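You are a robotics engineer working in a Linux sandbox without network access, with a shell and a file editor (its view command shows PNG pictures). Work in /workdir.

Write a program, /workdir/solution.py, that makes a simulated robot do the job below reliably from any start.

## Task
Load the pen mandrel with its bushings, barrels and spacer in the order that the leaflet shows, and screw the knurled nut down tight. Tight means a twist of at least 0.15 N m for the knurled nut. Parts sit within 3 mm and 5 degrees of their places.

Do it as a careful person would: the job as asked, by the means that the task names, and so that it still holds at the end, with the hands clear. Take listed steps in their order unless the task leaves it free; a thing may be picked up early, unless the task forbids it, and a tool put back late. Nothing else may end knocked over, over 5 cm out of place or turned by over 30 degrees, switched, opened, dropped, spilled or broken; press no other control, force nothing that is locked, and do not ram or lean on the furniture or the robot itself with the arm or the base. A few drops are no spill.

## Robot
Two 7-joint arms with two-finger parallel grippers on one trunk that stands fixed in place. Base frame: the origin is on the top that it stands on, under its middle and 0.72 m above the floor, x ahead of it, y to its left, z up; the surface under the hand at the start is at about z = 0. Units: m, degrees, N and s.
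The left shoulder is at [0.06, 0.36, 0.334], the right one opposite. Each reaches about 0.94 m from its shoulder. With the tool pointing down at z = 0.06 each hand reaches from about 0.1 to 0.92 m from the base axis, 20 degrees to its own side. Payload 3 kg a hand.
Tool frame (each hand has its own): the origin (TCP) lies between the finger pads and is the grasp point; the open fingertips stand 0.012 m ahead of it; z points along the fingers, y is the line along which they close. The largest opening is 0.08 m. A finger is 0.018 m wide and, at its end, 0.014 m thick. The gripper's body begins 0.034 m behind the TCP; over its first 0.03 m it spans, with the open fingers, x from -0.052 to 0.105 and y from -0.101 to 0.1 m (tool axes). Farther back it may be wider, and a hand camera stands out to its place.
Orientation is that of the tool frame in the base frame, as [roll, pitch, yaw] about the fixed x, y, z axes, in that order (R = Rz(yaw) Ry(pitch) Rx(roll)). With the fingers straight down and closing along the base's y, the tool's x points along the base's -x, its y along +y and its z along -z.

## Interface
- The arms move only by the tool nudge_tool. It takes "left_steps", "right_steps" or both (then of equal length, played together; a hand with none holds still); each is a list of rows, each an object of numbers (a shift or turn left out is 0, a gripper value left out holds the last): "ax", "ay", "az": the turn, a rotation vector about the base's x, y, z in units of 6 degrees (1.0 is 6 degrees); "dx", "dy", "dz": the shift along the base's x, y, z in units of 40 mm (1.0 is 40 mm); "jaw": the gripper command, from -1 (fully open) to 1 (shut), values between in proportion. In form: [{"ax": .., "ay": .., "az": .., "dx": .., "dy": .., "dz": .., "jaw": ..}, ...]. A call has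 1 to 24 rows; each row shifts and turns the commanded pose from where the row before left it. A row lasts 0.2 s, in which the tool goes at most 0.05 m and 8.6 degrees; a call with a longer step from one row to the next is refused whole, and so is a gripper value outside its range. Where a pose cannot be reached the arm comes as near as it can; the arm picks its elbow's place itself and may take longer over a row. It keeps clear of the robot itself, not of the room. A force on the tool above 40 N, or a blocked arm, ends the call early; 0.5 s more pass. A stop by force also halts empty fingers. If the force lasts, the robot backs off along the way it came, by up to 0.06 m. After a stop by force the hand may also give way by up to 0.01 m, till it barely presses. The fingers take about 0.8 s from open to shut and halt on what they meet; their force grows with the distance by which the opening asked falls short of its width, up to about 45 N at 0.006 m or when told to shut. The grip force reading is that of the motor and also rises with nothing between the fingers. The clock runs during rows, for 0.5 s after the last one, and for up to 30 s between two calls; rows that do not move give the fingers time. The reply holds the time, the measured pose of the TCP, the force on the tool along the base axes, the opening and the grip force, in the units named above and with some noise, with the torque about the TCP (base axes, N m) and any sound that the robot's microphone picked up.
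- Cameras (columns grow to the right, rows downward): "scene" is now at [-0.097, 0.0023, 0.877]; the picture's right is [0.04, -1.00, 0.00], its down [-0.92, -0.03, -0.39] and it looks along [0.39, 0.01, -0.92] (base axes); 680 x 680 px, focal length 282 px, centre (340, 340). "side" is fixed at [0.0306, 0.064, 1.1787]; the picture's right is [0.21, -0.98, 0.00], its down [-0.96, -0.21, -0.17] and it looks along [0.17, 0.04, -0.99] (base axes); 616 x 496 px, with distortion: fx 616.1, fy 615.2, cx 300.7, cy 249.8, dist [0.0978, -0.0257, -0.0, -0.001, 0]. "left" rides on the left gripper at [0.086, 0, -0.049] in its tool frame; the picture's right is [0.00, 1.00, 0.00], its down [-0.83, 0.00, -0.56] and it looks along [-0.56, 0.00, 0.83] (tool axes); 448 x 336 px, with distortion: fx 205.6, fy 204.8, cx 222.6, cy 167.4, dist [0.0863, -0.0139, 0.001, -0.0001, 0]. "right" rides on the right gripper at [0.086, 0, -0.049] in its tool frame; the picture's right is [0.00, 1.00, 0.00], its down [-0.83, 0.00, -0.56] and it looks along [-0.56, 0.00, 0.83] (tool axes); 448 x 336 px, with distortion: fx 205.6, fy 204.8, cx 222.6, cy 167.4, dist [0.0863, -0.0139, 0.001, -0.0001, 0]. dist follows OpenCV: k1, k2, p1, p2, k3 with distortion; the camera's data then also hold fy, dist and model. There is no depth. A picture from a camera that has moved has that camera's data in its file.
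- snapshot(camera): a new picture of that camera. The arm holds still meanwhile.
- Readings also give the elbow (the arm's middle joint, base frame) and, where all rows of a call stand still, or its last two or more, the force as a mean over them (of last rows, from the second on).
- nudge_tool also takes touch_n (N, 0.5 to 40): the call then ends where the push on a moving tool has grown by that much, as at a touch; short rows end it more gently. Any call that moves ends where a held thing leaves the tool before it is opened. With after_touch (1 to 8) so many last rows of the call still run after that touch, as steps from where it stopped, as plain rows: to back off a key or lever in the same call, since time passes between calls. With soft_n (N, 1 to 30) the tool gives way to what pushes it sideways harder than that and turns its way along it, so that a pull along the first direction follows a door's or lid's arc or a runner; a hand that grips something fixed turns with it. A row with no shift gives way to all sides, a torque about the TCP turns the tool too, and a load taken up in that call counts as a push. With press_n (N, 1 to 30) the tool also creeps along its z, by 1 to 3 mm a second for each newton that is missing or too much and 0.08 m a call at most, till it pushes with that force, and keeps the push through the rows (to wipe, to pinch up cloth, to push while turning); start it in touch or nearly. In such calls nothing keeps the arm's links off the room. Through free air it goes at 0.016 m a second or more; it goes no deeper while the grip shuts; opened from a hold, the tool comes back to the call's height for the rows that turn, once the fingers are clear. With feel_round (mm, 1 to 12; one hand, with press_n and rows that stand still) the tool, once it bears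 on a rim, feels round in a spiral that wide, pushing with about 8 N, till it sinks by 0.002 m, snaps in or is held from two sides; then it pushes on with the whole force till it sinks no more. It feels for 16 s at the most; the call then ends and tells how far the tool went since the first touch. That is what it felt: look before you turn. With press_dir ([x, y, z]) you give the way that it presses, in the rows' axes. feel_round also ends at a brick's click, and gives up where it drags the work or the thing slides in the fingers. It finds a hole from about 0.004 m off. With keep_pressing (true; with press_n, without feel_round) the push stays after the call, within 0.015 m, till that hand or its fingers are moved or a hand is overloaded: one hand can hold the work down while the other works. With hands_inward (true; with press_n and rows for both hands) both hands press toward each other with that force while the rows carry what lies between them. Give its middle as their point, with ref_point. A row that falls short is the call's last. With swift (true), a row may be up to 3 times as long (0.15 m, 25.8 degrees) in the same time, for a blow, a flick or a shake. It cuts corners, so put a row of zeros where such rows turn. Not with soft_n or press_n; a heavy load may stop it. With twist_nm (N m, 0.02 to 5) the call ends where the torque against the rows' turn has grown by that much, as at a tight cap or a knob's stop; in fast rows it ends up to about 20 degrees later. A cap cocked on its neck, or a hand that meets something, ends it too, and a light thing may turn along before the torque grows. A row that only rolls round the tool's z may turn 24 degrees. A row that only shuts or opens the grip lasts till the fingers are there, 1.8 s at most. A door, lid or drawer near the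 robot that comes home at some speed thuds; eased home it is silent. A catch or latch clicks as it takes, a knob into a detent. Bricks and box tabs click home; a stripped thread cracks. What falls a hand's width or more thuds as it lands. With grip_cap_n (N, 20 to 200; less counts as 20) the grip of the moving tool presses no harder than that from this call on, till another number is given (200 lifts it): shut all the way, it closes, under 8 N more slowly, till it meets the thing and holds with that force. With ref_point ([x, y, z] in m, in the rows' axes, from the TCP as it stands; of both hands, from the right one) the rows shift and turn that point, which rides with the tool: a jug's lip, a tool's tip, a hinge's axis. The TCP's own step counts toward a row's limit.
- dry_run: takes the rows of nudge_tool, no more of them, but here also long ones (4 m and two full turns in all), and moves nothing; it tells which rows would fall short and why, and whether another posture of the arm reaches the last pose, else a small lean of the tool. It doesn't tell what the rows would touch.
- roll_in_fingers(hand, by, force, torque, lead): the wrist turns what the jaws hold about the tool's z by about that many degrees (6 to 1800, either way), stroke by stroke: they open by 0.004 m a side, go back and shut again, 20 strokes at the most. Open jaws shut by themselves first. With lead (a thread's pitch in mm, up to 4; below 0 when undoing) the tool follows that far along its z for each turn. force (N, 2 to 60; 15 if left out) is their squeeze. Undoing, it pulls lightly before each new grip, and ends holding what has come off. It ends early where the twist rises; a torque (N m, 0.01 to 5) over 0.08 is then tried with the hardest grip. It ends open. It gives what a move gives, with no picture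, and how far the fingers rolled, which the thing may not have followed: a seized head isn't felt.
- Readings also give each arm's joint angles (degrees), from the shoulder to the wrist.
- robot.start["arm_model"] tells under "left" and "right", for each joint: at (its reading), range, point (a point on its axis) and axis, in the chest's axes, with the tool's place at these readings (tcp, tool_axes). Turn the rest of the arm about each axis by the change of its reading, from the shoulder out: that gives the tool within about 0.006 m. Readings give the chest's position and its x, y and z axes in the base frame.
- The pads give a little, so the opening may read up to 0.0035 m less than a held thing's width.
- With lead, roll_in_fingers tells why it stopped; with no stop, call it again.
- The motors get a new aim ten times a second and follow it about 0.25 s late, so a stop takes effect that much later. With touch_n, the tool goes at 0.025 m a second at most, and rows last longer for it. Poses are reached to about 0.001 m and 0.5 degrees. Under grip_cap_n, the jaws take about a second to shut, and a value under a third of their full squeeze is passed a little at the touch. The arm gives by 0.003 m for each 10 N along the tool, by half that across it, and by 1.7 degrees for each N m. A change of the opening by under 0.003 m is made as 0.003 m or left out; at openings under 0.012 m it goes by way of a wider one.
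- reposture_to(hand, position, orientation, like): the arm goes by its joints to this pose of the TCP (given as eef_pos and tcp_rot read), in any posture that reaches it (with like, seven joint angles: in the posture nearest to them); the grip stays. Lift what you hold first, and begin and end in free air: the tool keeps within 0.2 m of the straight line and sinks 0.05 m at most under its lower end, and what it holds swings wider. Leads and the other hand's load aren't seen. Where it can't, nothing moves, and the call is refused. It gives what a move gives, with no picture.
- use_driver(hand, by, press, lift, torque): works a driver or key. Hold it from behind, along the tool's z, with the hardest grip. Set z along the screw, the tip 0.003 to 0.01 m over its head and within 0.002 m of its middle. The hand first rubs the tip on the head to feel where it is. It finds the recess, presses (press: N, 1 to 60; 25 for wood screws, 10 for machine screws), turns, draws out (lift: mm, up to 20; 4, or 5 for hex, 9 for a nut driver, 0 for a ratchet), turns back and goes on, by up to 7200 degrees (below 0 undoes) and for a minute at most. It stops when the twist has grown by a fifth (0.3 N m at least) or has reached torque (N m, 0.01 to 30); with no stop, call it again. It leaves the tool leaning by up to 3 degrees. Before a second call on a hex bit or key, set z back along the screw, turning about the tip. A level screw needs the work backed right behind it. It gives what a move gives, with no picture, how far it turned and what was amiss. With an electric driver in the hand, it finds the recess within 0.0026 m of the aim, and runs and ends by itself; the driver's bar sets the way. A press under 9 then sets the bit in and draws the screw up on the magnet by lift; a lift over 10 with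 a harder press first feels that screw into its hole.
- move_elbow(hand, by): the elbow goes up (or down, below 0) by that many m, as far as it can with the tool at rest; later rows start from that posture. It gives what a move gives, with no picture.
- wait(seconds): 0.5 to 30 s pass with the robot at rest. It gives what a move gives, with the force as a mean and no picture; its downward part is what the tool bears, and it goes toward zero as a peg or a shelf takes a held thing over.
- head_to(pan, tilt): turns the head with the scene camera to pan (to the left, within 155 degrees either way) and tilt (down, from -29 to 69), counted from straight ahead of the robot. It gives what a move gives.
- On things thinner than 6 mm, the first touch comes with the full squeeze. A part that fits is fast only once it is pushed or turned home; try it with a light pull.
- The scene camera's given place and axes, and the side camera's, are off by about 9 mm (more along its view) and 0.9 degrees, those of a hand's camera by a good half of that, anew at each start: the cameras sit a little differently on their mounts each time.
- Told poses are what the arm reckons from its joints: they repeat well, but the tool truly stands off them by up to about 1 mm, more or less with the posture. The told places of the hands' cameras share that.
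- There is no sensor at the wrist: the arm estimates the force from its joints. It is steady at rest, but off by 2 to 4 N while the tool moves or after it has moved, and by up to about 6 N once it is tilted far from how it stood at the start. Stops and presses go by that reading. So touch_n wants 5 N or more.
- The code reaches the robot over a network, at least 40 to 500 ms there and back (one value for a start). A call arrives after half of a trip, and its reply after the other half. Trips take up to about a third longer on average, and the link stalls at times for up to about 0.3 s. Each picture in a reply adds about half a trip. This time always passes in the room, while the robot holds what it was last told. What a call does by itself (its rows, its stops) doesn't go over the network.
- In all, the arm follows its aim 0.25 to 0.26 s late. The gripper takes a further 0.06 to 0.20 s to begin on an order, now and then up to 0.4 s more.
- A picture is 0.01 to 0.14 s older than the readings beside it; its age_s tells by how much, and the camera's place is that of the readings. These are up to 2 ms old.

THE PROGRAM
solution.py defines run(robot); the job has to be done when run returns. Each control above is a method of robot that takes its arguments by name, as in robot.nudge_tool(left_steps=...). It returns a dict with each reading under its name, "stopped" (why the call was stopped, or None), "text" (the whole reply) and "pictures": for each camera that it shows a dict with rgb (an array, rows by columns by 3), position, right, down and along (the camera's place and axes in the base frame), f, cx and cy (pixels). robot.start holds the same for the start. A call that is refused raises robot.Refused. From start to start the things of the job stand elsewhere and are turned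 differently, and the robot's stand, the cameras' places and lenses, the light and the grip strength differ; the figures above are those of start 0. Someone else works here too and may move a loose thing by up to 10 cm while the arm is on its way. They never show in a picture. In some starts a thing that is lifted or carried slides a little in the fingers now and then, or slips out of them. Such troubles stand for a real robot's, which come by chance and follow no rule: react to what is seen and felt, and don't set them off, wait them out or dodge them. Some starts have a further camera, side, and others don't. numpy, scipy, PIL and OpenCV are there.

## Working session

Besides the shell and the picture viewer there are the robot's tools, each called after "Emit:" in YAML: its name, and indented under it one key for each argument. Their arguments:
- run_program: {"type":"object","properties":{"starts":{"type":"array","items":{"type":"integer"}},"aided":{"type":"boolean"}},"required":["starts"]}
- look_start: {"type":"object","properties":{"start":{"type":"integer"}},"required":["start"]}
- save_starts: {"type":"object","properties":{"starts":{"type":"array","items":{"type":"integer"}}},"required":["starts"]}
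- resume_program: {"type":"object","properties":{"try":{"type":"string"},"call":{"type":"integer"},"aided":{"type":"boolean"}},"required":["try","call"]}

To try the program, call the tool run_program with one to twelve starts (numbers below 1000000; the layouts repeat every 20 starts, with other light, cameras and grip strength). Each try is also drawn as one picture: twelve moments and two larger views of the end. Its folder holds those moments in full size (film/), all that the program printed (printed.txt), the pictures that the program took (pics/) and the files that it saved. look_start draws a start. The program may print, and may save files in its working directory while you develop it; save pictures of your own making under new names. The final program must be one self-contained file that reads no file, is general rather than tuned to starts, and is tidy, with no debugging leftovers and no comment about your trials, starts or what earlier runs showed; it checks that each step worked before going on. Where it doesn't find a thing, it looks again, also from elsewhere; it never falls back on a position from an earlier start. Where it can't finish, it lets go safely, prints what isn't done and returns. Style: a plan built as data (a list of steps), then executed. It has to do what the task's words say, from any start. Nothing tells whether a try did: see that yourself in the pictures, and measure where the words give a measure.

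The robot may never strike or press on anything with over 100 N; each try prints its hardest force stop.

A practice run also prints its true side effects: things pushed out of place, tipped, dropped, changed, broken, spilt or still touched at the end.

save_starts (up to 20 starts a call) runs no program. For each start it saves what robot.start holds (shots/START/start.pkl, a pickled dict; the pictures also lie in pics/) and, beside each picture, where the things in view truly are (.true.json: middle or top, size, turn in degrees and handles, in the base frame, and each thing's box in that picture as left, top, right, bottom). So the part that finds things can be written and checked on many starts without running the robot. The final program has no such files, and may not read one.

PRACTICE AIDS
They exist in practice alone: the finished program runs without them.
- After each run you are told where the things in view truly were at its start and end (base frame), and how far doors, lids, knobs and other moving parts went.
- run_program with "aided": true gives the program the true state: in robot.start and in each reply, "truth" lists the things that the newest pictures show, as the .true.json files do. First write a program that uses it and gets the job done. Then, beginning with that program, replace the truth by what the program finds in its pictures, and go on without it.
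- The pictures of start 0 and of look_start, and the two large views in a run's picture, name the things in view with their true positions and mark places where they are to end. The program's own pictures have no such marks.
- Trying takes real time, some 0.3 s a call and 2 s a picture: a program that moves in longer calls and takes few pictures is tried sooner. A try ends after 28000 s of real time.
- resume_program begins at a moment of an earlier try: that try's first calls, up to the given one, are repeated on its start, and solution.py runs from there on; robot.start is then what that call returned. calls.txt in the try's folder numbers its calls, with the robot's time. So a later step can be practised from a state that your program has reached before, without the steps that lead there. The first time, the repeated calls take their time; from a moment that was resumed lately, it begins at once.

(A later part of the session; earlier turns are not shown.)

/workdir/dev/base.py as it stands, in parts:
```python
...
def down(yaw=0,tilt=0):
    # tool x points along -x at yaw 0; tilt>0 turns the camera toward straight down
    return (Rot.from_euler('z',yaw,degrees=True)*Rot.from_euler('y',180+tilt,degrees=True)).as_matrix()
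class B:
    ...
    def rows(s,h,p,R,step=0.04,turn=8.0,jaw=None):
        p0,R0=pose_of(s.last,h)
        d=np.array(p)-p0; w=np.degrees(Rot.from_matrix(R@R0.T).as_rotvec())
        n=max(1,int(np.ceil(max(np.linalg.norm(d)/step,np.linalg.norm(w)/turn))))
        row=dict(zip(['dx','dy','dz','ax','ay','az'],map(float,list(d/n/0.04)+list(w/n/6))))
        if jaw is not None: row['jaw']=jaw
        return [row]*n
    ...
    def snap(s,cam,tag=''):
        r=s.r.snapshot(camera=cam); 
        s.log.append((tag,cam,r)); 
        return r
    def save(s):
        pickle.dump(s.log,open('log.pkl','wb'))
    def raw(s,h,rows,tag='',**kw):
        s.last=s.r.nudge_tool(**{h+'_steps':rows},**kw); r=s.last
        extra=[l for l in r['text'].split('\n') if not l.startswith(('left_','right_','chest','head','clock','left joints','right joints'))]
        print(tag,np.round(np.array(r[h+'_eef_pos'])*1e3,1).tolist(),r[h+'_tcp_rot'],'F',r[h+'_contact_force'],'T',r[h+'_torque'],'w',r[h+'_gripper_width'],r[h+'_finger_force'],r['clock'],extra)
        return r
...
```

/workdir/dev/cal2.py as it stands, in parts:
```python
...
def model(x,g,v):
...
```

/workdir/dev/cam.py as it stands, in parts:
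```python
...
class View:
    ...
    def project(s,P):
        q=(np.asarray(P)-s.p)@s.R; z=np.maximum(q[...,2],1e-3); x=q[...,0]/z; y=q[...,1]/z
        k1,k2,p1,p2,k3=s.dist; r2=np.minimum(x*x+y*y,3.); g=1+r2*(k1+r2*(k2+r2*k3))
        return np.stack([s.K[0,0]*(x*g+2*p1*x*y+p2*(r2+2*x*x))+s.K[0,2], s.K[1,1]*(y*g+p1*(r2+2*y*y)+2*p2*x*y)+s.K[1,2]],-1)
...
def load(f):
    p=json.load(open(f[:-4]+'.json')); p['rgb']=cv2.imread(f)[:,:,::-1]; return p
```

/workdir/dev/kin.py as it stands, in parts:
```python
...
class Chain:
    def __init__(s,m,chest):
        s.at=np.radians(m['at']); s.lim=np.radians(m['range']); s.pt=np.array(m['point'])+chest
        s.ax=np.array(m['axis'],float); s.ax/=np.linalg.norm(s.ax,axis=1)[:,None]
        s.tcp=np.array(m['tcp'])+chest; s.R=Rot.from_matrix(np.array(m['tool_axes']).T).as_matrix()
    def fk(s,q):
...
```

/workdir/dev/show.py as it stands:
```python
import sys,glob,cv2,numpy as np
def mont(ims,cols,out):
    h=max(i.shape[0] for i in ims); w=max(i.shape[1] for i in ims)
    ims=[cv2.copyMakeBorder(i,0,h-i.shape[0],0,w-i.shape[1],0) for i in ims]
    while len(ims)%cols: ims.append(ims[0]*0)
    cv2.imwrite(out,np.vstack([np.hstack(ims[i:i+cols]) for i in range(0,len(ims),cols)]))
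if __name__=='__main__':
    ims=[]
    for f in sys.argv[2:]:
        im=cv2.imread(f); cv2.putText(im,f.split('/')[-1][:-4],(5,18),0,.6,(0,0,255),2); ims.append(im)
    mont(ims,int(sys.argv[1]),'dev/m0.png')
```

View /workdir/dev/m0.png

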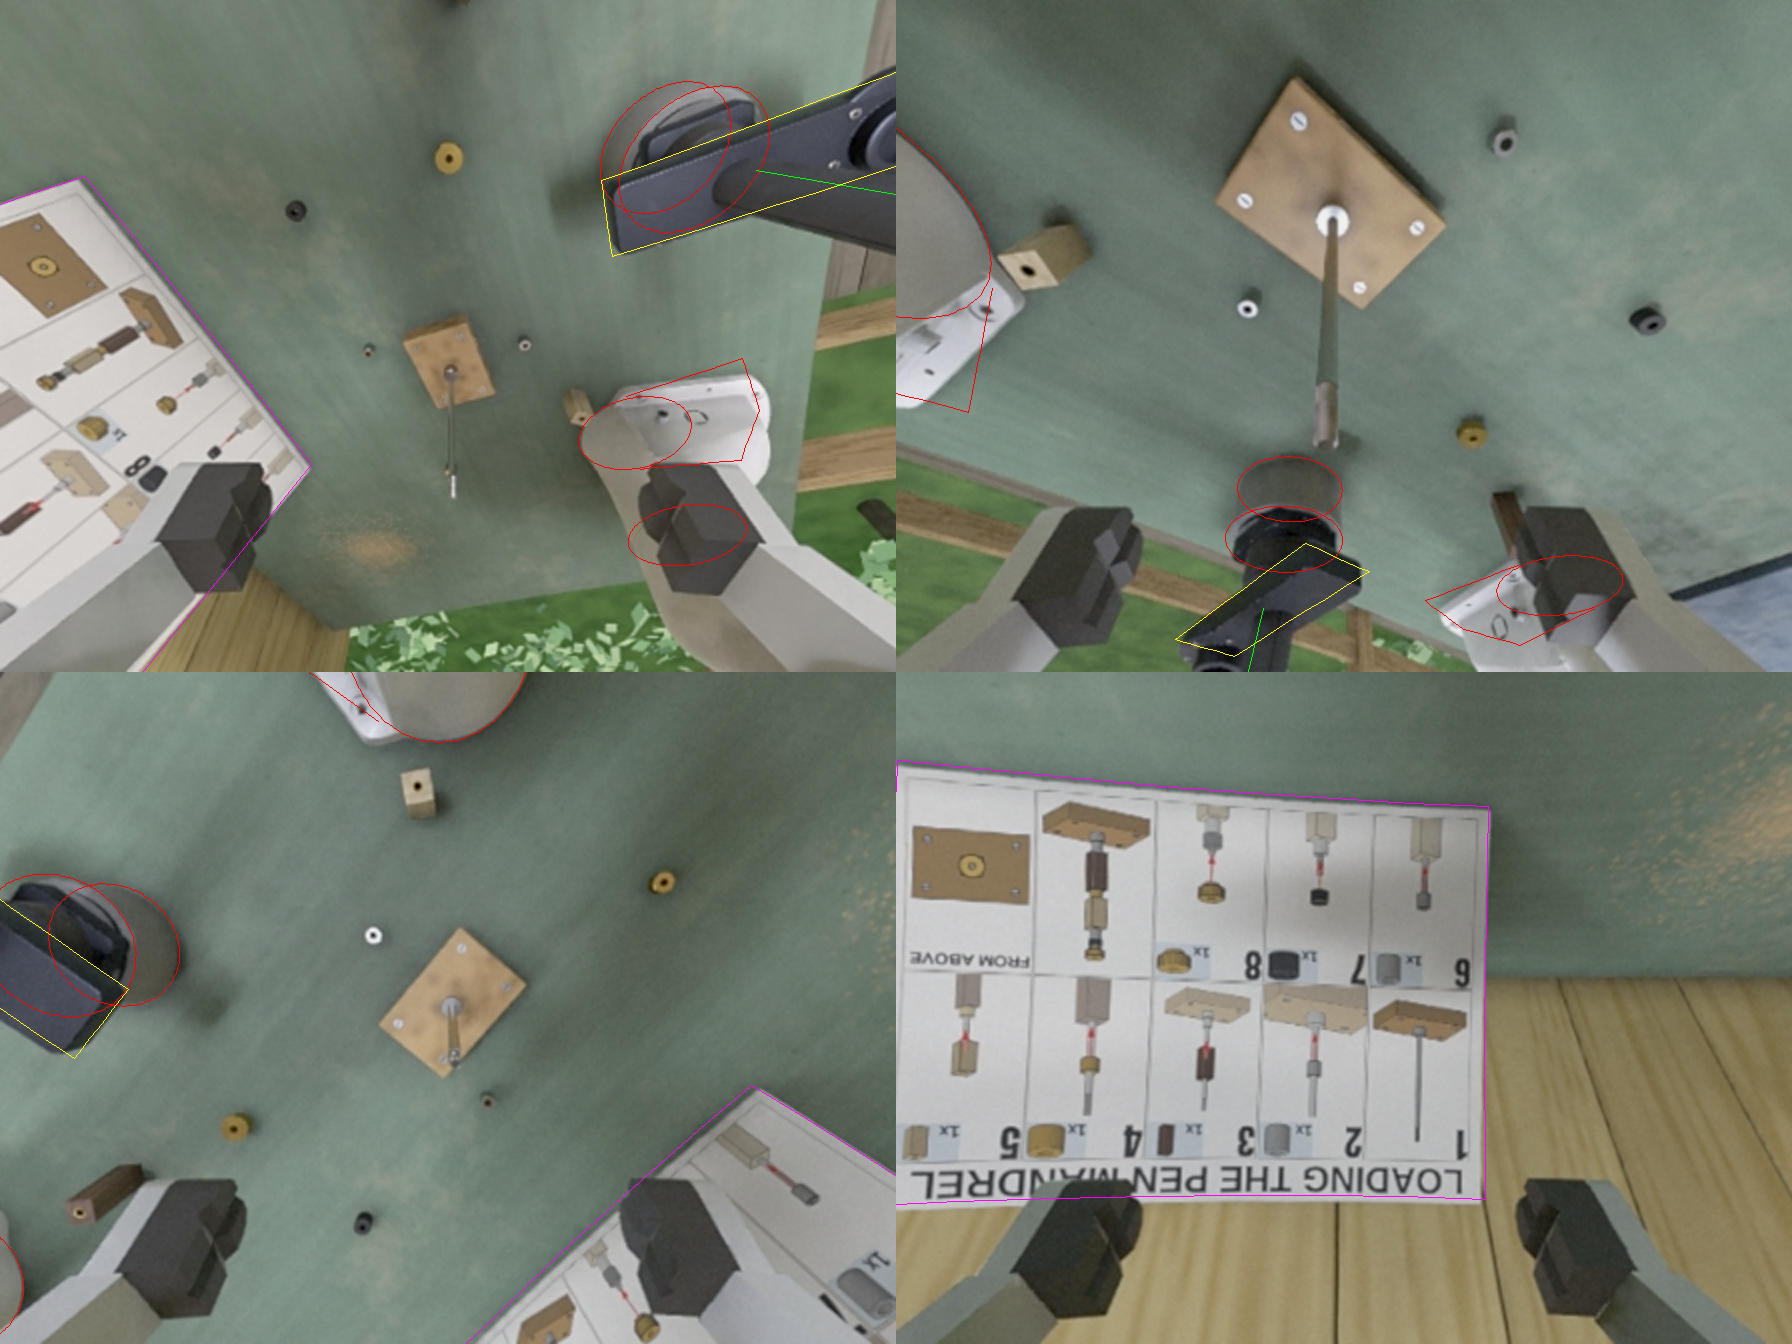

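```bash
mkdir -p /workdir/src; cd /workdir; cat > src/00_head.py <<'E'
"""Load the pen mandrel in the leaflet's order and screw the knurled nut down tight.

Lengths are in metres and angles in degrees. A pose is [x, y, z, yaw, tilt]: the place of the
TCP, the heading of the hand's camera, and the lean of the tool about the line along which the
fingers close (0 is straight down, above 0 the camera's side rises).
"""

from dataclasses import dataclass, field

import cv2
import numpy as np
from scipy.ndimage import gaussian_filter1d, map_coordinates, maximum_filter, uniform_filter1d
from scipy.optimize import least_squares
from scipy.spatial.transform import Rotation


# ------------------------------------------------------------------------------------------
# The things of the job
# ------------------------------------------------------------------------------------------

@dataclass(frozen=True)
class Kind:
    name: str
    width: float
    height: float
    square: bool


STEEL = Kind("steel bushing", 0.013, 0.014, False)
WALNUT = Kind("long walnut barrel", 0.021, 0.053, True)
BRASS = Kind("brass bushing", 0.016, 0.012, False)
MAPLE = Kind("short maple barrel", 0.021, 0.041, True)
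SPACER = Kind("spacer", 0.017, 0.012, False)
NUT = Kind("knurled nut", 0.024, 0.014, False)
KINDS = (STEEL, WALNUT, BRASS, MAPLE, SPACER, NUT)

FOOT = np.array([0.076, 0.111, 0.018])      # the mandrel's wooden foot
COLLAR_TOP = 0.034
ROD_TOP = 0.188
ROD_RADIUS = 0.0031
LEAFLET_WIDTH, LEAFLET_LENGTH, LEAFLET_LEAN, LEAFLET_DEPTH = 0.42, 0.297, 27.0, 0.193

UP = np.array([0.0, 0.0, 1.0])
FINGERTIP = 0.012                           # how far the fingertips stand ahead of the TCP
TRAVEL_HEIGHT = 0.255                       # the longest part clears the rod at this height

E
cat > src/10_geom.py <<'E'

# ------------------------------------------------------------------------------------------
# Geometry: poses, the arms' chains and what they must keep clear of
# ------------------------------------------------------------------------------------------

def turn(axis, degrees):
    """Rotation matrices about one axis, for any array of angles."""
    angle = np.radians(np.asarray(degrees, float))[..., None, None]
    cross = np.cross(np.eye(3), axis)
    return np.eye(3) + np.sin(angle) * cross + (1 - np.cos(angle)) * (cross @ cross)


def tool_axes(pose):
    return turn(UP, pose[..., 3]) @ turn([0, 1, 0], 180 + pose[..., 4])


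def heading(degrees):
    return turn(UP, degrees)[..., 0]


def wrap(degrees, period=360):
    return (degrees + period / 2) % period - period / 2


def raised(pose, by):
    return pose + np.multiply.outer(by, [0, 0, 1, 0, 0])


def backed_off(pose, height):
    """The pose drawn back along the tool till the TCP is that high."""
    along = tool_axes(pose)[..., 2]
    moved = np.array(pose, float)
    moved[..., :3] += along * ((height - moved[..., 2]) / along[..., 2])[..., None]
    return moved


def between(start, goal, fractions, pivot=None):
    """Poses from start to goal: on a straight line, or swung round the pivot."""
    start, goal = np.broadcast_arrays(start, goal)
    poses = start + np.multiply.outer(fractions, goal - start)
    if pivot is not None:
        ends = [np.log((p[..., :2] - pivot[:2]) @ [1, 1j]) for p in (start, goal)]
        arm = np.exp(ends[0] + np.multiply.outer(fractions, ends[1] - ends[0]))
        poses[..., 0], poses[..., 1] = pivot[0] + arm.real, pivot[1] + arm.imag
    return poses


def box(centre, size, axes=np.eye(3), radius=0.0):
    """An obstacle: a box, grown all round by the radius."""
    return np.array(centre, float), axes, np.array(size) / 2, radius


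def capsule(a, b, radius):
    a, b = np.array(a, float), np.array(b, float)
    axes = Rotation.align_vectors([b - a], [UP])[0].as_matrix()
    return box((a + b) / 2, [0, 0, np.linalg.norm(b - a)], axes, radius)


def distance(points, obstacles):
    """Distance from each point to the nearest obstacle, below 0 inside one."""
    points = np.asarray(points)
    nearest = np.full(points.shape[:-1], np.inf)
    for centre, axes, half, radius in obstacles:
        out = np.abs((points - centre) @ axes) - half
        gap = np.linalg.norm(np.maximum(out, 0), axis=-1) + np.minimum(out.max(-1), 0)
        nearest = np.minimum(nearest, gap - radius)
    return nearest


def gripper_spheres(opening):
    """Spheres [x, y, z, radius] in the tool frame that cover the gripper; six for the fingers first."""
    fingers = [[0, side * (opening / 2 + out), z, radius] for side in (1, -1)
               for out, z, radius in ((0.007, 0.003, 0.010), (0.012, -0.012, 0.012), (0.016, -0.027, 0.013))]
    body = [[x, y, z, 0.027] for x in (-0.025, 0.007) for y in np.linspace(-0.075, 0.075, 7)
            for z in (-0.061, -0.098)]
    ends = [[0, side * 0.087, -0.050, 0.016] for side in (1, -1)]
    camera = [[0.087, 0, -0.053, 0.020], [0.055, 0, -0.085, 0.015]]
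    wrist = [[0.060, 0, -0.128, 0.030], [0, 0, -0.125, 0.048], [0, 0, -0.165, 0.050],
             [0, 0, -0.207, 0.052], [0, 0, -0.245, 0.048]]
    return np.array(fingers + body + ends + camera + wrist)


class Chain:
    """One arm's kinematics, for many postures at once."""

    def __init__(self, model, chest):
        self.at, self.limits = np.array(model["at"]), np.array(model["range"])
        self.points = np.array(model["point"]) + chest
        self.axes = np.array(model["axis"]) / np.linalg.norm(model["axis"], axis=1)[:, None]
        self.tcp = np.array(model["tcp"]) + chest
        self.tool = Rotation.from_matrix(np.array(model["tool_axes"]).T).as_matrix()
        self.shoulder = self.points[0]

    def forward(self, joints):
        """The TCP, the tool's axes, and each joint's point and axis."""
        rotation = np.broadcast_to(np.eye(3), joints.shape[:-1] + (3, 3))
        shift, points, axes = np.zeros(3), [], []
        for i, (point, axis) in enumerate(zip(self.points, self.axes)):
            points.append(rotation @ point + shift)
            axes.append(rotation @ axis)
            rotation = rotation @ turn(axis, joints[..., i] - self.at[i])
            shift = points[-1] - rotation @ point
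        return rotation @ self.tcp + shift, rotation @ self.tool, np.stack(points, -2), np.stack(axes, -2)

    def track(self, joints, poses):
        """The postures along paths of poses, as the arm picks them, and how well each path is reached."""
        joints = np.broadcast_to(joints, poses.shape[1:-1] + (7,))
        postures, margin = [], np.full(poses.shape[1:-1], np.inf)
        for pose, wanted in zip(poses, tool_axes(poses)):
            for _ in range(3):
                tcp, tool, points, axes = self.forward(joints)
                error = np.concatenate([pose[..., :3] - tcp, np.cross(tool, wanted, axis=-2).sum(-1) / 2], -1)
                rates = np.concatenate([np.cross(axes, tcp[..., None, :] - points), axes], -1)
                gram = np.swapaxes(rates, -1, -2) @ rates + 1e-4 * np.eye(6)
                joints = joints + np.degrees(rates @ np.linalg.solve(gram, error[..., None]))[..., 0]
            spare = np.minimum(joints - self.limits[:, 0], self.limits[:, 1] - joints).min(-1)
            margin = np.minimum(margin, np.where(np.linalg.norm(error, axis=-1) < 0.002, spare, -90))
            postures.append(joints)
        return np.array(postures), margin

    def spheres(self, joints, opening):
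        """Centres and radii of spheres that cover the arm from the fingers up to the upper arm."""
        tcp, tool, points, axes = self.forward(joints)
        hand = gripper_spheres(opening)
        upper, elbow, wrist = points[..., 2, :], points[..., 3, :], points[..., 5, :]
        elbow_axis, wrist_axis, forearm = axes[..., 3, :], axes[..., 5, :], axes[..., 4, :]
        forearm = forearm * np.sign(np.sum(forearm * (elbow - wrist), -1))[..., None]
        links = [(wrist, 0.055), (wrist + 0.04 * wrist_axis, 0.055), (wrist + 0.08 * wrist_axis, 0.052),
                 (wrist + 0.08 * forearm + 0.08 * wrist_axis, 0.04),
                 (wrist + 0.15 * forearm + 0.06 * wrist_axis, 0.045),
                 (wrist + 0.23 * forearm, 0.06), (wrist + 0.31 * forearm, 0.06),
                 (elbow + 0.05 * elbow_axis, 0.062), (elbow - 0.05 * elbow_axis, 0.062),
                 (0.25 * self.shoulder + 0.75 * upper, 0.062), (0.55 * self.shoulder + 0.45 * upper, 0.062)]
        centres = np.concatenate([tcp[..., None, :] + hand[:, :3] @ np.swapaxes(tool, -1, -2),
                                  np.stack([centre for centre, _ in links], -2)], -2)
        return centres, np.r_[hand[:, 3], [radius for _, radius in links]]

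    def stand(self):
        """The arm's foot and column."""
        foot = self.shoulder * [1, 1, 0]
        return [capsule(foot - 0.05 * UP, foot + 0.01 * UP, 0.073), capsule(foot, foot + 0.24 * UP, 0.060),
                box(foot + [-0.064, 0, 0.007], [0.18, 0.175, 0.014]),
                capsule(foot + [-0.06, 0, 0.05], foot + [0, 0, 0.07], 0.07)]

    def body(self, joints):
        """The arm above its column, as obstacles."""
        across = 0.06 * self.forward(joints)[3][1]
        centres, radii = self.spheres(joints, 0.08)
        return ([capsule(self.shoulder - across, self.shoulder + across, 0.064)]
                + [capsule(self.shoulder + side * across, self.shoulder - 0.15 * UP, 0.060) for side in (1, -1)]
                + [box(centre, [0, 0, 0], radius=radius + 0.01) for centre, radius in zip(centres, radii)
                   if radius > 0.029]
                + [box(centres[:6].mean(0) + 0.06 * UP, [0, 0, 0], radius=0.115)])


CAMERA_POST = [capsule([0, 0, -0.05], [0, 0, 0.04], 0.056), box([-0.025, 0, 0.11], [0.20, 0.07, 0.05]),
               capsule([0.015, 0, 0.11], [-0.16, 0, 0.85], 0.025)]
WALL_AND_SHELF = [box([0.87, 0, 0.5], [0.4, 3, 2]), box([0.72, 0, 0.59], [0.38, 3, 0.14])]

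E
cat > dev/feas.py <<'E'
import sys,pickle,json,time
exec(open('src/00_head.py').read()+open('src/10_geom.py').read())
np.set_printoptions(precision=3,suppress=True,linewidth=170)
bases=pickle.load(open('dev/bases.pkl','rb'))
order=[0,1,2,3,4,5,6]; K=[STEEL,WALNUT,BRASS,MAPLE,STEEL,SPACER,NUT]
for s in map(int,sys.argv[1:]):
    d=pickle.load(open(f'shots/{s}/start.pkl','rb')); T=json.load(open(f'shots/{s}/pics/000_scene.true.json'))['things']
    v=d['pictures']['scene']
    M=bases[s][0]; M=np.array([.25,.15]) if M[1]>.125 else M+[.005,0]
    if s in (4,5): M=np.array([.2,.1])
    C={h:Chain(d['arm_model'][h],np.array(d['chest position'])) for h in ('left','right')}
    park={'left':np.array([.36,.50,.36,25,0]),'right':np.array([.36,-.50,.36,-25,0])}; Q={}
    for h in C:
        st=np.r_[d[h+'_eef_pos'],0,0]; Q[h]=C[h].track(C[h].at,between(st,park[h],np.linspace(0,1,20),C[h].shoulder))[0][-1]
    L=[x for x in T if 'leaflet' in x['name']]; L=L[0] if L else dict(centre=[.594,.052 if s==0 else .2,0],yaw=-93)
    Rl=turn(UP,L['yaw']+90); edge=np.r_[L['centre'][:2],0]-Rl[:,0]*.0965; Rf=Rl@turn([0,1,0],27)
    fixed=CAMERA_POST+WALL_AND_SHELF+C['left'].stand()+C['right'].stand()+[box(edge+Rf@[.03,0,.1485],[.06,.42,.297],Rf,.005),box([*M,.009],FOOT),capsule([*M,0],[*M,.185],.005)]
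    out=[]; top=COLLAR_TOP
    for i in order:
        k=K[i]; p=T[i]['centre']
        obs=fixed+[box(T[j]['centre'],[K[j].width]*2+[K[j].height],turn(UP,T[j]['yaw'])) for j in order[i+1:]]+[box([*M,top/2],[.021,.021,top])]; top+=k.height
        res={}
        for h,o in (('left','right'),('right','left')):
            c=C[h]; az=np.degrees(np.arctan2(p[1]-c.shoulder[1],p[0]-c.shoulder[0]))
            yaws=T[i]['yaw']+np.arange(-360,540,90) if k.square else np.arange(-360,360,15.)
            yaws=yaws[abs(yaws-az)<205]; tilts=np.array([0,10,20,30,40,-10,-20,-30])
            Y,Tl=[a.ravel() for a in np.meshgrid(yaws,tilts)]
            z=np.maximum(k.height-.010,.012*np.cos(np.radians(Tl))+.009*abs(np.sin(np.radians(Tl)))+.0015)
            G=np.c_[p[0]+0*Y,p[1]+0*Y,z,Y,Tl]; H=backed_off(G,TRAVEL_HEIGHT)
            path=np.concatenate([between(park[h],H,np.linspace(0,1,21)[1:],c.shoulder),between(H,G,np.linspace(0,1,13)[1:])])
            q,m=c.track(Q[h],path); ok=m>1
            if not ok.any(): res[h]='-'; continue
            ce,r=c.spheres(q[1::2][:,ok],k.width+.014)
            cl=np.minimum((distance(ce,obs+C[o].body(Q[o]))-r).min(-1),(ce[...,2]-r)[...,6:].min(-1)).min(0)
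            v0=cl[Tl[ok]==0].max() if (Tl[ok]==0).any() else -.099; j=cl.argmax()
            res[h]='%d'%(min(v0,.099)*1e3)+('' if v0>.012 else '(%d@%d)'%(cl[j]*1e3,Tl[ok][j]))
        out.append(f"{res['left']}/{res['right']}")
    print(s,M,' | '.join(out),flush=True)
E
time python3 dev/feas.py $(seq 0 19)
```

```text
0 [0.25 0.15] -99(10@30)/21 | 18/-99(28@30) | -99(43@10)/-39(2@-20) | -/-53(-4@-10) | 21/15 | 26/46 | 46/46
1 [ 0.198 -0.013] 35/-13(17@-10) | 15/-99(45@20) | -17(7@10)/-99(17@30) | -99(38@30)/23 | -1(19@-10)/22 | 24/-99(26@30) | -7(26@30)/-99(43@10)
2 [0.25 0.15] 16/21 | 31/-99(42@30) | 21/-2(9@-10) | -99(-8@40)/-12(-1@-10) | 27/5(31@-10) | 33/46 | 30/30
3 [ 0.21  -0.001] -99(37@20)/24 | -30(26@-20)/- | 33/-2(14@-20) | -/-22(21@-10) | 6(31@-10)/-99(43@10) | -40(9@-20)/5(21@30) | -3(2@-10)/-57(5@10)
4 [0.2 0.1] 26/26 | -99(25@20)/3(3@0) | 34/21 | -99(-17@-30)/4(4@0) | 39/-12(11@-20) | 0(15@-20)/6(24@30) | 39/36
5 [0.2 0.1] -9(6@-10)/1(1@0) | -12(-1@-10)/-99(-13@40) | -99(4@40)/-6(2@10) | -/-51(18@-20) | 44/44 | 42/-99(34@20) | 1(13@-20)/8(17@40)
6 [0.25 0.15] 10(10@0)/6(6@0) | 17/23 | -99(4@-20)/9(10@-10) | -99(-8@40)/14 | -99(17@20)/-19(17@20) | 9(15@-20)/22 | 27/20
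7 [0.25 0.15] 45/-24(3@-20) | 43/57 | 13/-50(5@-20) | -99(44@30)/-32(-11@-10) | 19/-99(43@10) | -99(6@30)/26 | 32/3(15@-20)
8 [0.25 0.15] -99(10@40)/0(0@0) | 22/18 | -99(3@20)/9(13@-10) | 16/-6(6@10) | 25/8(29@-10) | 44/42 | 35/37
9 [0.25 0.15] 35/35 | 33/-48(4@-20) | 3(15@-20)/4(4@0) | -99(37@20)/-26(-9@30) | -99(-5@30)/-3(0@-10) | -99(29@30)/-17(-3@-10) | 12/-4(24@-10)
10 [0.25 0.15] 27/39 | -99(-19@40)/19 | -99(-1@-30)/-6(1@20) | -99(45@20)/-31(-4@-10) | 33/-99(37@20) | -99(-10@40)/-51(3@20) | 21/17
11 [0.25 0.15] -99(17@20)/-25(2@-10) | 29/-99(-14@20) | -99(11@30)/-32(1@-20) | -99(44@30)/-45(13@-30) | -99(16@40)/-19(-14@10) | 1(28@-10)/17 | 2(15@-20)/-6(15@-20)
12 [0.25 0.15] 9(15@20)/3(12@30) | 34/34 | 20/-6(10@-10) | -99(0@-20)/3(27@10) | 33/14 | -99(-1@-30)/0(17@-10) | 22/-35(13@-20)
13 [0.25 0.15] -99(37@20)/-99(-6@-30) | 34/-22(15@-20) | -99(20@40)/-19(-14@-20) | 6(20@-20)/0(12@-30) | 31/36 | 21/5(29@-10) | -99(11@-20)/22
14 [0.201 0.005] -6(-1@-10)/-17(-8@-10) | 31/6(19@-10) | -99(37@20)/3(31@-10) | 29/-99(39@20) | -99(30@20)/12 | 0(15@-20)/-99(20@40) | -5(19@10)/-99(9@40)
15 [ 0.21  -0.049] -13(4@-10)/-99(9@10) | 11(15@-30)/-99(40@30) | 14/-14(6@-20) | -99(37@10)/38 | 24/7(25@-10) | 9(21@-10)/-99(41@10) | -33(15@-20)/-99(43@10)
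16 [0.25 0.15] -99(-8@-20)/-18(-12@-20) | -99(39@10)/-20(-4@-10) | 27/11(25@-10) | -/-50(-18@40) | 9(9@0)/9(9@0) | 21/46 | 15/-1(2@10)
17 [0.25 0.15] -99(0@30)/13 | 25/-5(6@10) | -99(38@10)/-44(2@-20) | -99(12@30)/-19(-3@-10) | 6(31@-10)/0(21@-10) | 42/46 | 46/-99(43@10)
18 [0.25 0.15] 24/21 | 16/35 | -99(7@40)/-22(-12@10) | -99(59@10)/-45(4@-20) | 5(31@-10)/46 | 20/-22(15@-20) | 36/46
19 [0.25 0.15] -7(22@20)/15 | 30/-99(32@-20) | 22/21 | 11(34@-10)/2(29@-10) | -99(-7@40)/5(13@-10) | 32/38 | 46/46
real	1m21.285s
user	1m19.292s
sys	0m1.768s
```

```bash
cd /workdir; python3 - <<'E'
s=open('dev/feas.py').read()
s=s.replace("if s in (4,5): M=np.array([.2,.1])","M={4:np.array([.2,.1]),5:np.array([.2,.1]),1:np.array([.2,0]),3:np.array([.2,0]),14:np.array([.2,0]),15:np.array([.2,-.05])}.get(s,M)")
s=s.replace("            res[h]='%d'","""            O=obs+C[o].body(Q[o]); D=np.array([distance(ce[:,j],[x])-r for x in O]); a,b,c_=np.unravel_index(D.argmin(),D.shape)
            names=['post']*3+['wall']*2+['Lstand']*4+['Rstand']*4+['leaf','foot','rod']+['part']*(len(obs)-17)+['stack']+['shoulder']*3+['otherarm']*40
            sn=['finger']*6+['body']*28+['end']*2+['cam']*2+['wrist']*5+['l5']*7+['elbow']*2+['upper']*2
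            why[h]=(cl[j],'%s %d tilt %d %s-%s step %d'%(h,cl[j]*1e3,Tl[ok][j],sn[c_],names[a],b))
            res[h]='%d'""").replace("res={}","res={}; why={}").replace("""        out.append(f"{res['left']}/{res['right']}")""","""        if max(w[0] for w in why.values())<.008: print(s,k.name[:12],p[:2],[w[1] for w in why.values()])""").replace("    print(s,M,' | '.join(out),flush=True)\n","")
open('dev/feas2.py','w').write(s)
E
python3 dev/feas2.py $(seq 0 19)
```

```text
0 short maple  [0.124, 0.26] ['right -4 tilt -10 body-shoulder step 9']
2 short maple  [0.2, 0.159] ['left -8 tilt 40 body-stack step 15', 'right -1 tilt -10 body-stack step 15']
3 knurled nut [0.111, -0.066] ['left 2 tilt -20 body-shoulder step 9', 'right -3 tilt 10 body-stack step 13']
4 short maple  [0.194, 0.213] ['left -17 tilt -30 body-stack step 14', 'right 4 tilt 0 l5-rod step 15']
5 steel bushin [0.129, 0.038] ['left 6 tilt -10 wrist-rod step 15', 'right 1 tilt 0 body-post step 15']
5 long walnut  [0.071, -0.074] ['left -1 tilt -10 body-post step 15', 'right -13 tilt 40 body-post step 15']
5 brass bushin [0.167, 0.192] ['left 4 tilt 40 body-part step 15', 'right 2 tilt 10 l5-rod step 15']
9 steel bushin [0.192, 0.162] ['left -5 tilt 30 finger-foot step 15', 'right 0 tilt -10 body-stack step 15']
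10 brass bushin [0.23, 0.283] ['left -1 tilt -30 body-part step 15', 'right 1 tilt 20 l5-rod step 15']
10 spacer [0.055, 0.097] ['left -10 tilt 40 wrist-rod step 14', 'right 3 tilt 20 l5-post step 15']
14 steel bushin [0.126, 0.022] ['left -2 tilt -10 body-rod step 13', 'right -8 tilt -10 l5-post step 15']
16 steel bushin [0.285, 0.24] ['left -8 tilt -20 body-part step 15', 'right -12 tilt -20 l5-rod step 15']
16 short maple  [0.183, 0.318] ['right -18 tilt 40 body-rod step 12']
18 brass bushin [0.261, 0.236] ['left 7 tilt 40 finger-foot step 15', 'right -12 tilt 10 wrist-wall step 4']
```

```bash
cd /workdir; cat > dev/e4.py <<'E'
def run(robot):
    b=B(robot); M=np.array([.25,.15,0])
    h='left'
    for yaw in (-25,65,155):
        b.q(h,[.42,.42,.28],down(yaw)); b.snap('side',dict(b.last))
    b.q(h,[.40,.5,.36],down(25))
    h='right'; R=down(70)
    b.q(h,M+[0,0,.3],R,jaw=0.)
    # lower the body on to the rod's top at several places (tool x, y) to map its underside
    for x,y in [(-.052,0),(-.045,0),(-.036,0),(-.028,0),(-.02,0),(-.045,.03),(-.045,.06),(-.036,.06),(-.028,.06),(-.02,.06),(-.028,.09),(-.02,.09),(0,.09),(0,.1),(0,.108),(.03,0),(.04,0),(.06,0),(.085,0),(.1,0),(.085,.02),(.036,.06),(.028,.06)]:
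        T=M-R@np.array([x,y,0])
        b.q(h,T+[0,0,.21],R); b.q(h,T+[0,0,.165],R)
        r=robot.nudge_tool(right_steps=b.rows(h,T+[0,0,.085],R,step=.004),touch_n=6); b.last=r
        print('probe',x,y,'behind TCP %.1f'%((.188-r['right_eef_pos'][2])*1e3),bool(r['stopped']))
        b.raw(h,[{'dz':(.21-r['right_eef_pos'][2])/.16}]*4) if 0 else b.q(h,T+[0,0,.21],R)
    b.q(h,M+[0,0,.28],R)
    r=robot.move_elbow(hand=h,by=-.05); print(r['right_joint angles'],r['right_elbow'],r['clock'],r['stopped'])
    r=robot.move_elbow(hand=h,by=.2); print(r['right_joint angles'],r['right_elbow'],r['clock'],r['stopped'])
    q=np.array(r['right_joint angles'])+[-30,15,50,0,-20,0,20]
    r=robot.reposture_to(hand=h,position=r['right_eef_pos'],orientation=r['right_tcp_rot'],like=q.tolist()); print(q,r['text'])
    b.save()
E
cat dev/base.py dev/e4.py > solution.py
```

```text
(no output)
```

Emit:
run_program:
  starts: [19]
  aided: true

```text
start 19: the program ran to its end; ended at 180 s after 104 calls; force stops 2, the hardest at 40 N; side effects: none; picture: runs/005_start19/film.png
truly, at the start (base frame, m): steel bushing middle [0.233, 0.046, 0.007], turned -92.0 degrees; long walnut barrel middle [0.21, -0.152, 0.027], turned -97.0 degrees; brass bushing middle [0.347, 0.062, 0.006], turned -143.0 degrees; short maple barrel middle [0.148, 0.065, 0.021], turned 5.0 degrees; steel bushing middle [0.18, 0.228, 0.007], turned -47.0 degrees; mandrel spacer middle [0.251, -0.116, 0.006], turned 19.0 degrees; knurled nut middle [0.209, -0.068, 0.007], turned 48.0 degrees; ash turning square middle [0.655, -0.07, 0.62], turned -85.0 degrees; cedar turning square middle [0.655, 0.01, 0.62], turned -88.0 degrees; oak turning square middle [0.655, 0.1, 0.62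], turned -91.0 degrees; cherry turning square middle [0.655, 0.18, 0.62], turned -94.0 degrees; pen mandrel leaflet middle [0.584, 0.141, 0.133], turned -92.0 degrees
truly, at the end (base frame, m): steel bushing middle [0.233, 0.046, 0.007], turned -92.0 degrees; long walnut barrel middle [0.21, -0.152, 0.027], turned -97.0 degrees; brass bushing middle [0.347, 0.062, 0.006], turned -143.0 degrees; short maple barrel middle [0.148, 0.065, 0.021], turned 5.0 degrees; steel bushing middle [0.18, 0.228, 0.007], turned -47.0 degrees; mandrel spacer middle [0.251, -0.116, 0.006], turned 19.0 degrees; knurled nut middle [0.209, -0.068, 0.007], turned 48.0 degrees; pen mandrel leaflet middle [0.584, 0.141, 0.133], turned -92.0 degrees
probe -0.052 0 behind TCP 44.9 True
probe -0.045 0 behind TCP 45.2 True
probe -0.036 0 behind TCP 45.1 True
probe -0.028 0 behind TCP 50.5 True
probe -0.02 0 behind TCP 38.6 True
probe -0.045 0.03 behind TCP 103.0 False
probe -0.045 0.06 behind TCP 103.6 False
probe -0.036 0.06 behind TCP 103.2 False
probe -0.028 0.06 behind TCP 102.1 False
probe -0.02 0.06 behind TCP 41.9 True
probe -0.028 0.09 behind TCP 102.9 False
probe -0.02 0.09 behind TCP 38.2 True
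probe 0 0.09 behind TCP 34.7 True
probe 0 0.1 behind TCP 39.8 True
probe 0 0.108 behind TCP 103.8 False
probe 0.03 0 behind TCP 87.5 True
probe 0.04 0 behind TCP 83.4 True
probe 0.06 0 behind TCP 75.8 True
probe 0.085 0 behind TCP 54.5 True
probe 0.1 0 behind TCP 56.2 True
probe 0.085 0.02 behind TCP 102.7 False
probe 0.036 0.06 behind TCP 103.3 False
probe 0.028 0.06 behind TCP 102.3 False
[-11.1, 32.8, 88.4, 120.8, -37.0, 63.8, 25.5] [0.2462, -0.3121, 0.5979] 176.9 None
[3.9, 7.4, 67.0, 122.8, -8.0, 54.9, 5.4] [0.1272, -0.279, 0.643] 178.6 None
[-26.1  22.4 117.  122.8 -28.   54.9  25.4] clock: 180.2
left_eef_pos: [0.3997, 0.4997, 0.3602]
left_tcp_rot: [-179.8, 0.0, -155.0]
left_contact_force: [-0.2, -1.0, 1.8]
left_torque: [-0.03, 0.13, -0.05]
left_gripper_width: 0.08
left_finger_force: 0.1
left_joint angles: [-39.0, -34.7, 14.6, 146.6, 9.1, 67.5, -5.5]
left_elbow: [-0.0161, 0.2721, 0.639]
right_eef_pos: [0.2497, 0.1507, 0.2793]
right_tcp_rot: [179.5, -0.3, -110.0]
right_contact_force: [-0.3, -0.9, -1.1]
right_torque: [0.13, -0.07, -0.05]
right_gripper_width: 0.04
right_finger_force: 0.2
right_joint angles: [-11.2, 34.7, 89.0, 120.7, -38.5, 64.7, 26.5]
right_elbow: [0.2541, -0.314, 0.593]
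chest position: [0.0, 0.0, 0.3341]
chest axes: [[1.0, 0.0, 0.0], [0.0, 1.0, 0.0], [0.0, 0.0, 1.0]]
head pan, tilt: [7.0, 62.4]
stops so far: 2, the hardest at 40 N
```

```bash
cd /workdir; grep -n -i "stop" runs/005_start19/calls.txt | grep -v "as much" | cut -c1-200 | head -5; python3 - <<'E'
import sys,pickle; sys.path.insert(0,'dev')
exec(open('src/00_head.py').read()+open('src/10_geom.py').read())
from cam import View
from show import mont
d=pickle.load(open('shots/19/start.pkl','rb')); C=Chain(d['arm_model']['left'],np.array(d['chest position']))
ims=[]
for last,cam,r in pickle.load(open('runs/005_start19/log.pkl','rb')):
    v=View(r['pictures']['side']); im=v.rgb.astype(np.uint8)[:,:,::-1].copy()
    ce,ra=C.spheres(np.array(last['left_joint angles']),.08)
    for i,(c,a) in enumerate(zip(ce,ra)):
        if 6<=i<34: continue
        z=(c-v.p)@v.R[:,2]
        if z>.1: cv2.circle(im,tuple(v.project(c).astype(int).tolist()),int(a/z*v.K[0,0]),(0,0,255),1)
    ims.append(im[:380])
mont(ims,3,'dev/m0.png')
E
```

```text
(no output)
```

View /workdir/dev/m0.png

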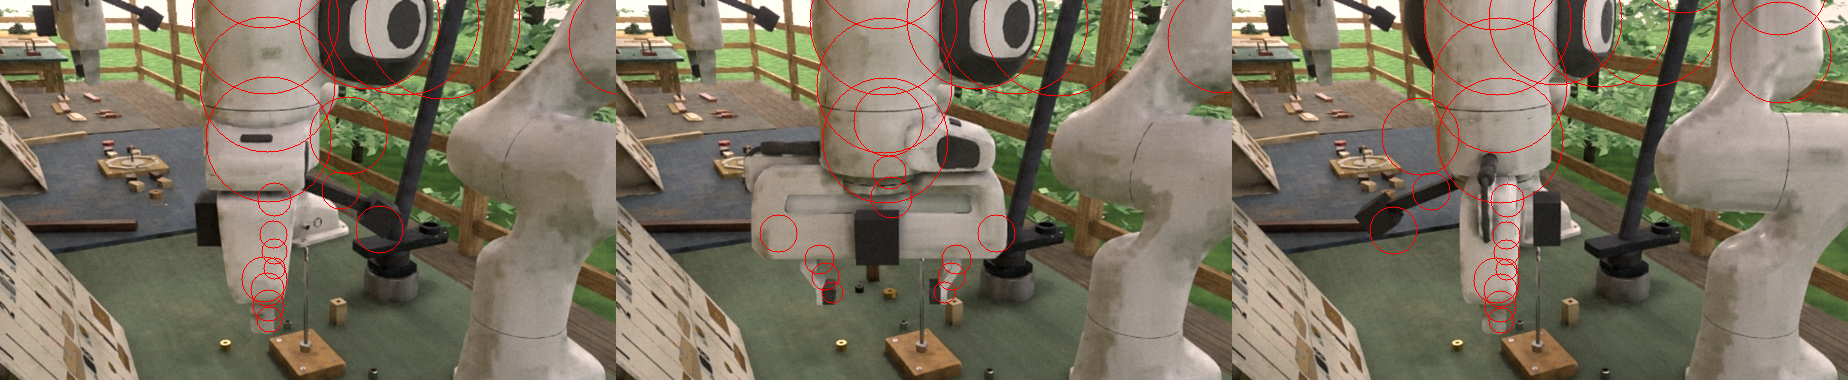

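```bash
cd /workdir; python3 - <<'E'
import sys,pickle; sys.path.insert(0,'dev')
from cam import *
from show import mont
ims=[]
for s in (15,):
  d=pickle.load(open(f'shots/{s}/start.pkl','rb'))
  for cam,s2 in (('scene',15),('side',3),('scene',11)):
    d=pickle.load(open(f'shots/{s2}/start.pkl','rb'))
    v=View(d['pictures'][cam]); im=(255*(v.rgb/255)**.8).astype(np.uint8)[:,:,::-1].copy()
    for y,z,c in ((.6,0,(0,0,255)),(.8,0,(0,255,255)),(.8,.3,(255,255,0)),(1.0,.3,(255,0,255))):
        P=np.c_[np.linspace(-.3,.62,12),np.full(12,y),np.full(12,z)]
        cv2.polylines(im,[v.project(P).astype(np.int32)],False,c,1)
    ims.append(im[:520])
mont(ims,3,'dev/m0.png')
E
```

```text
(no output)
```

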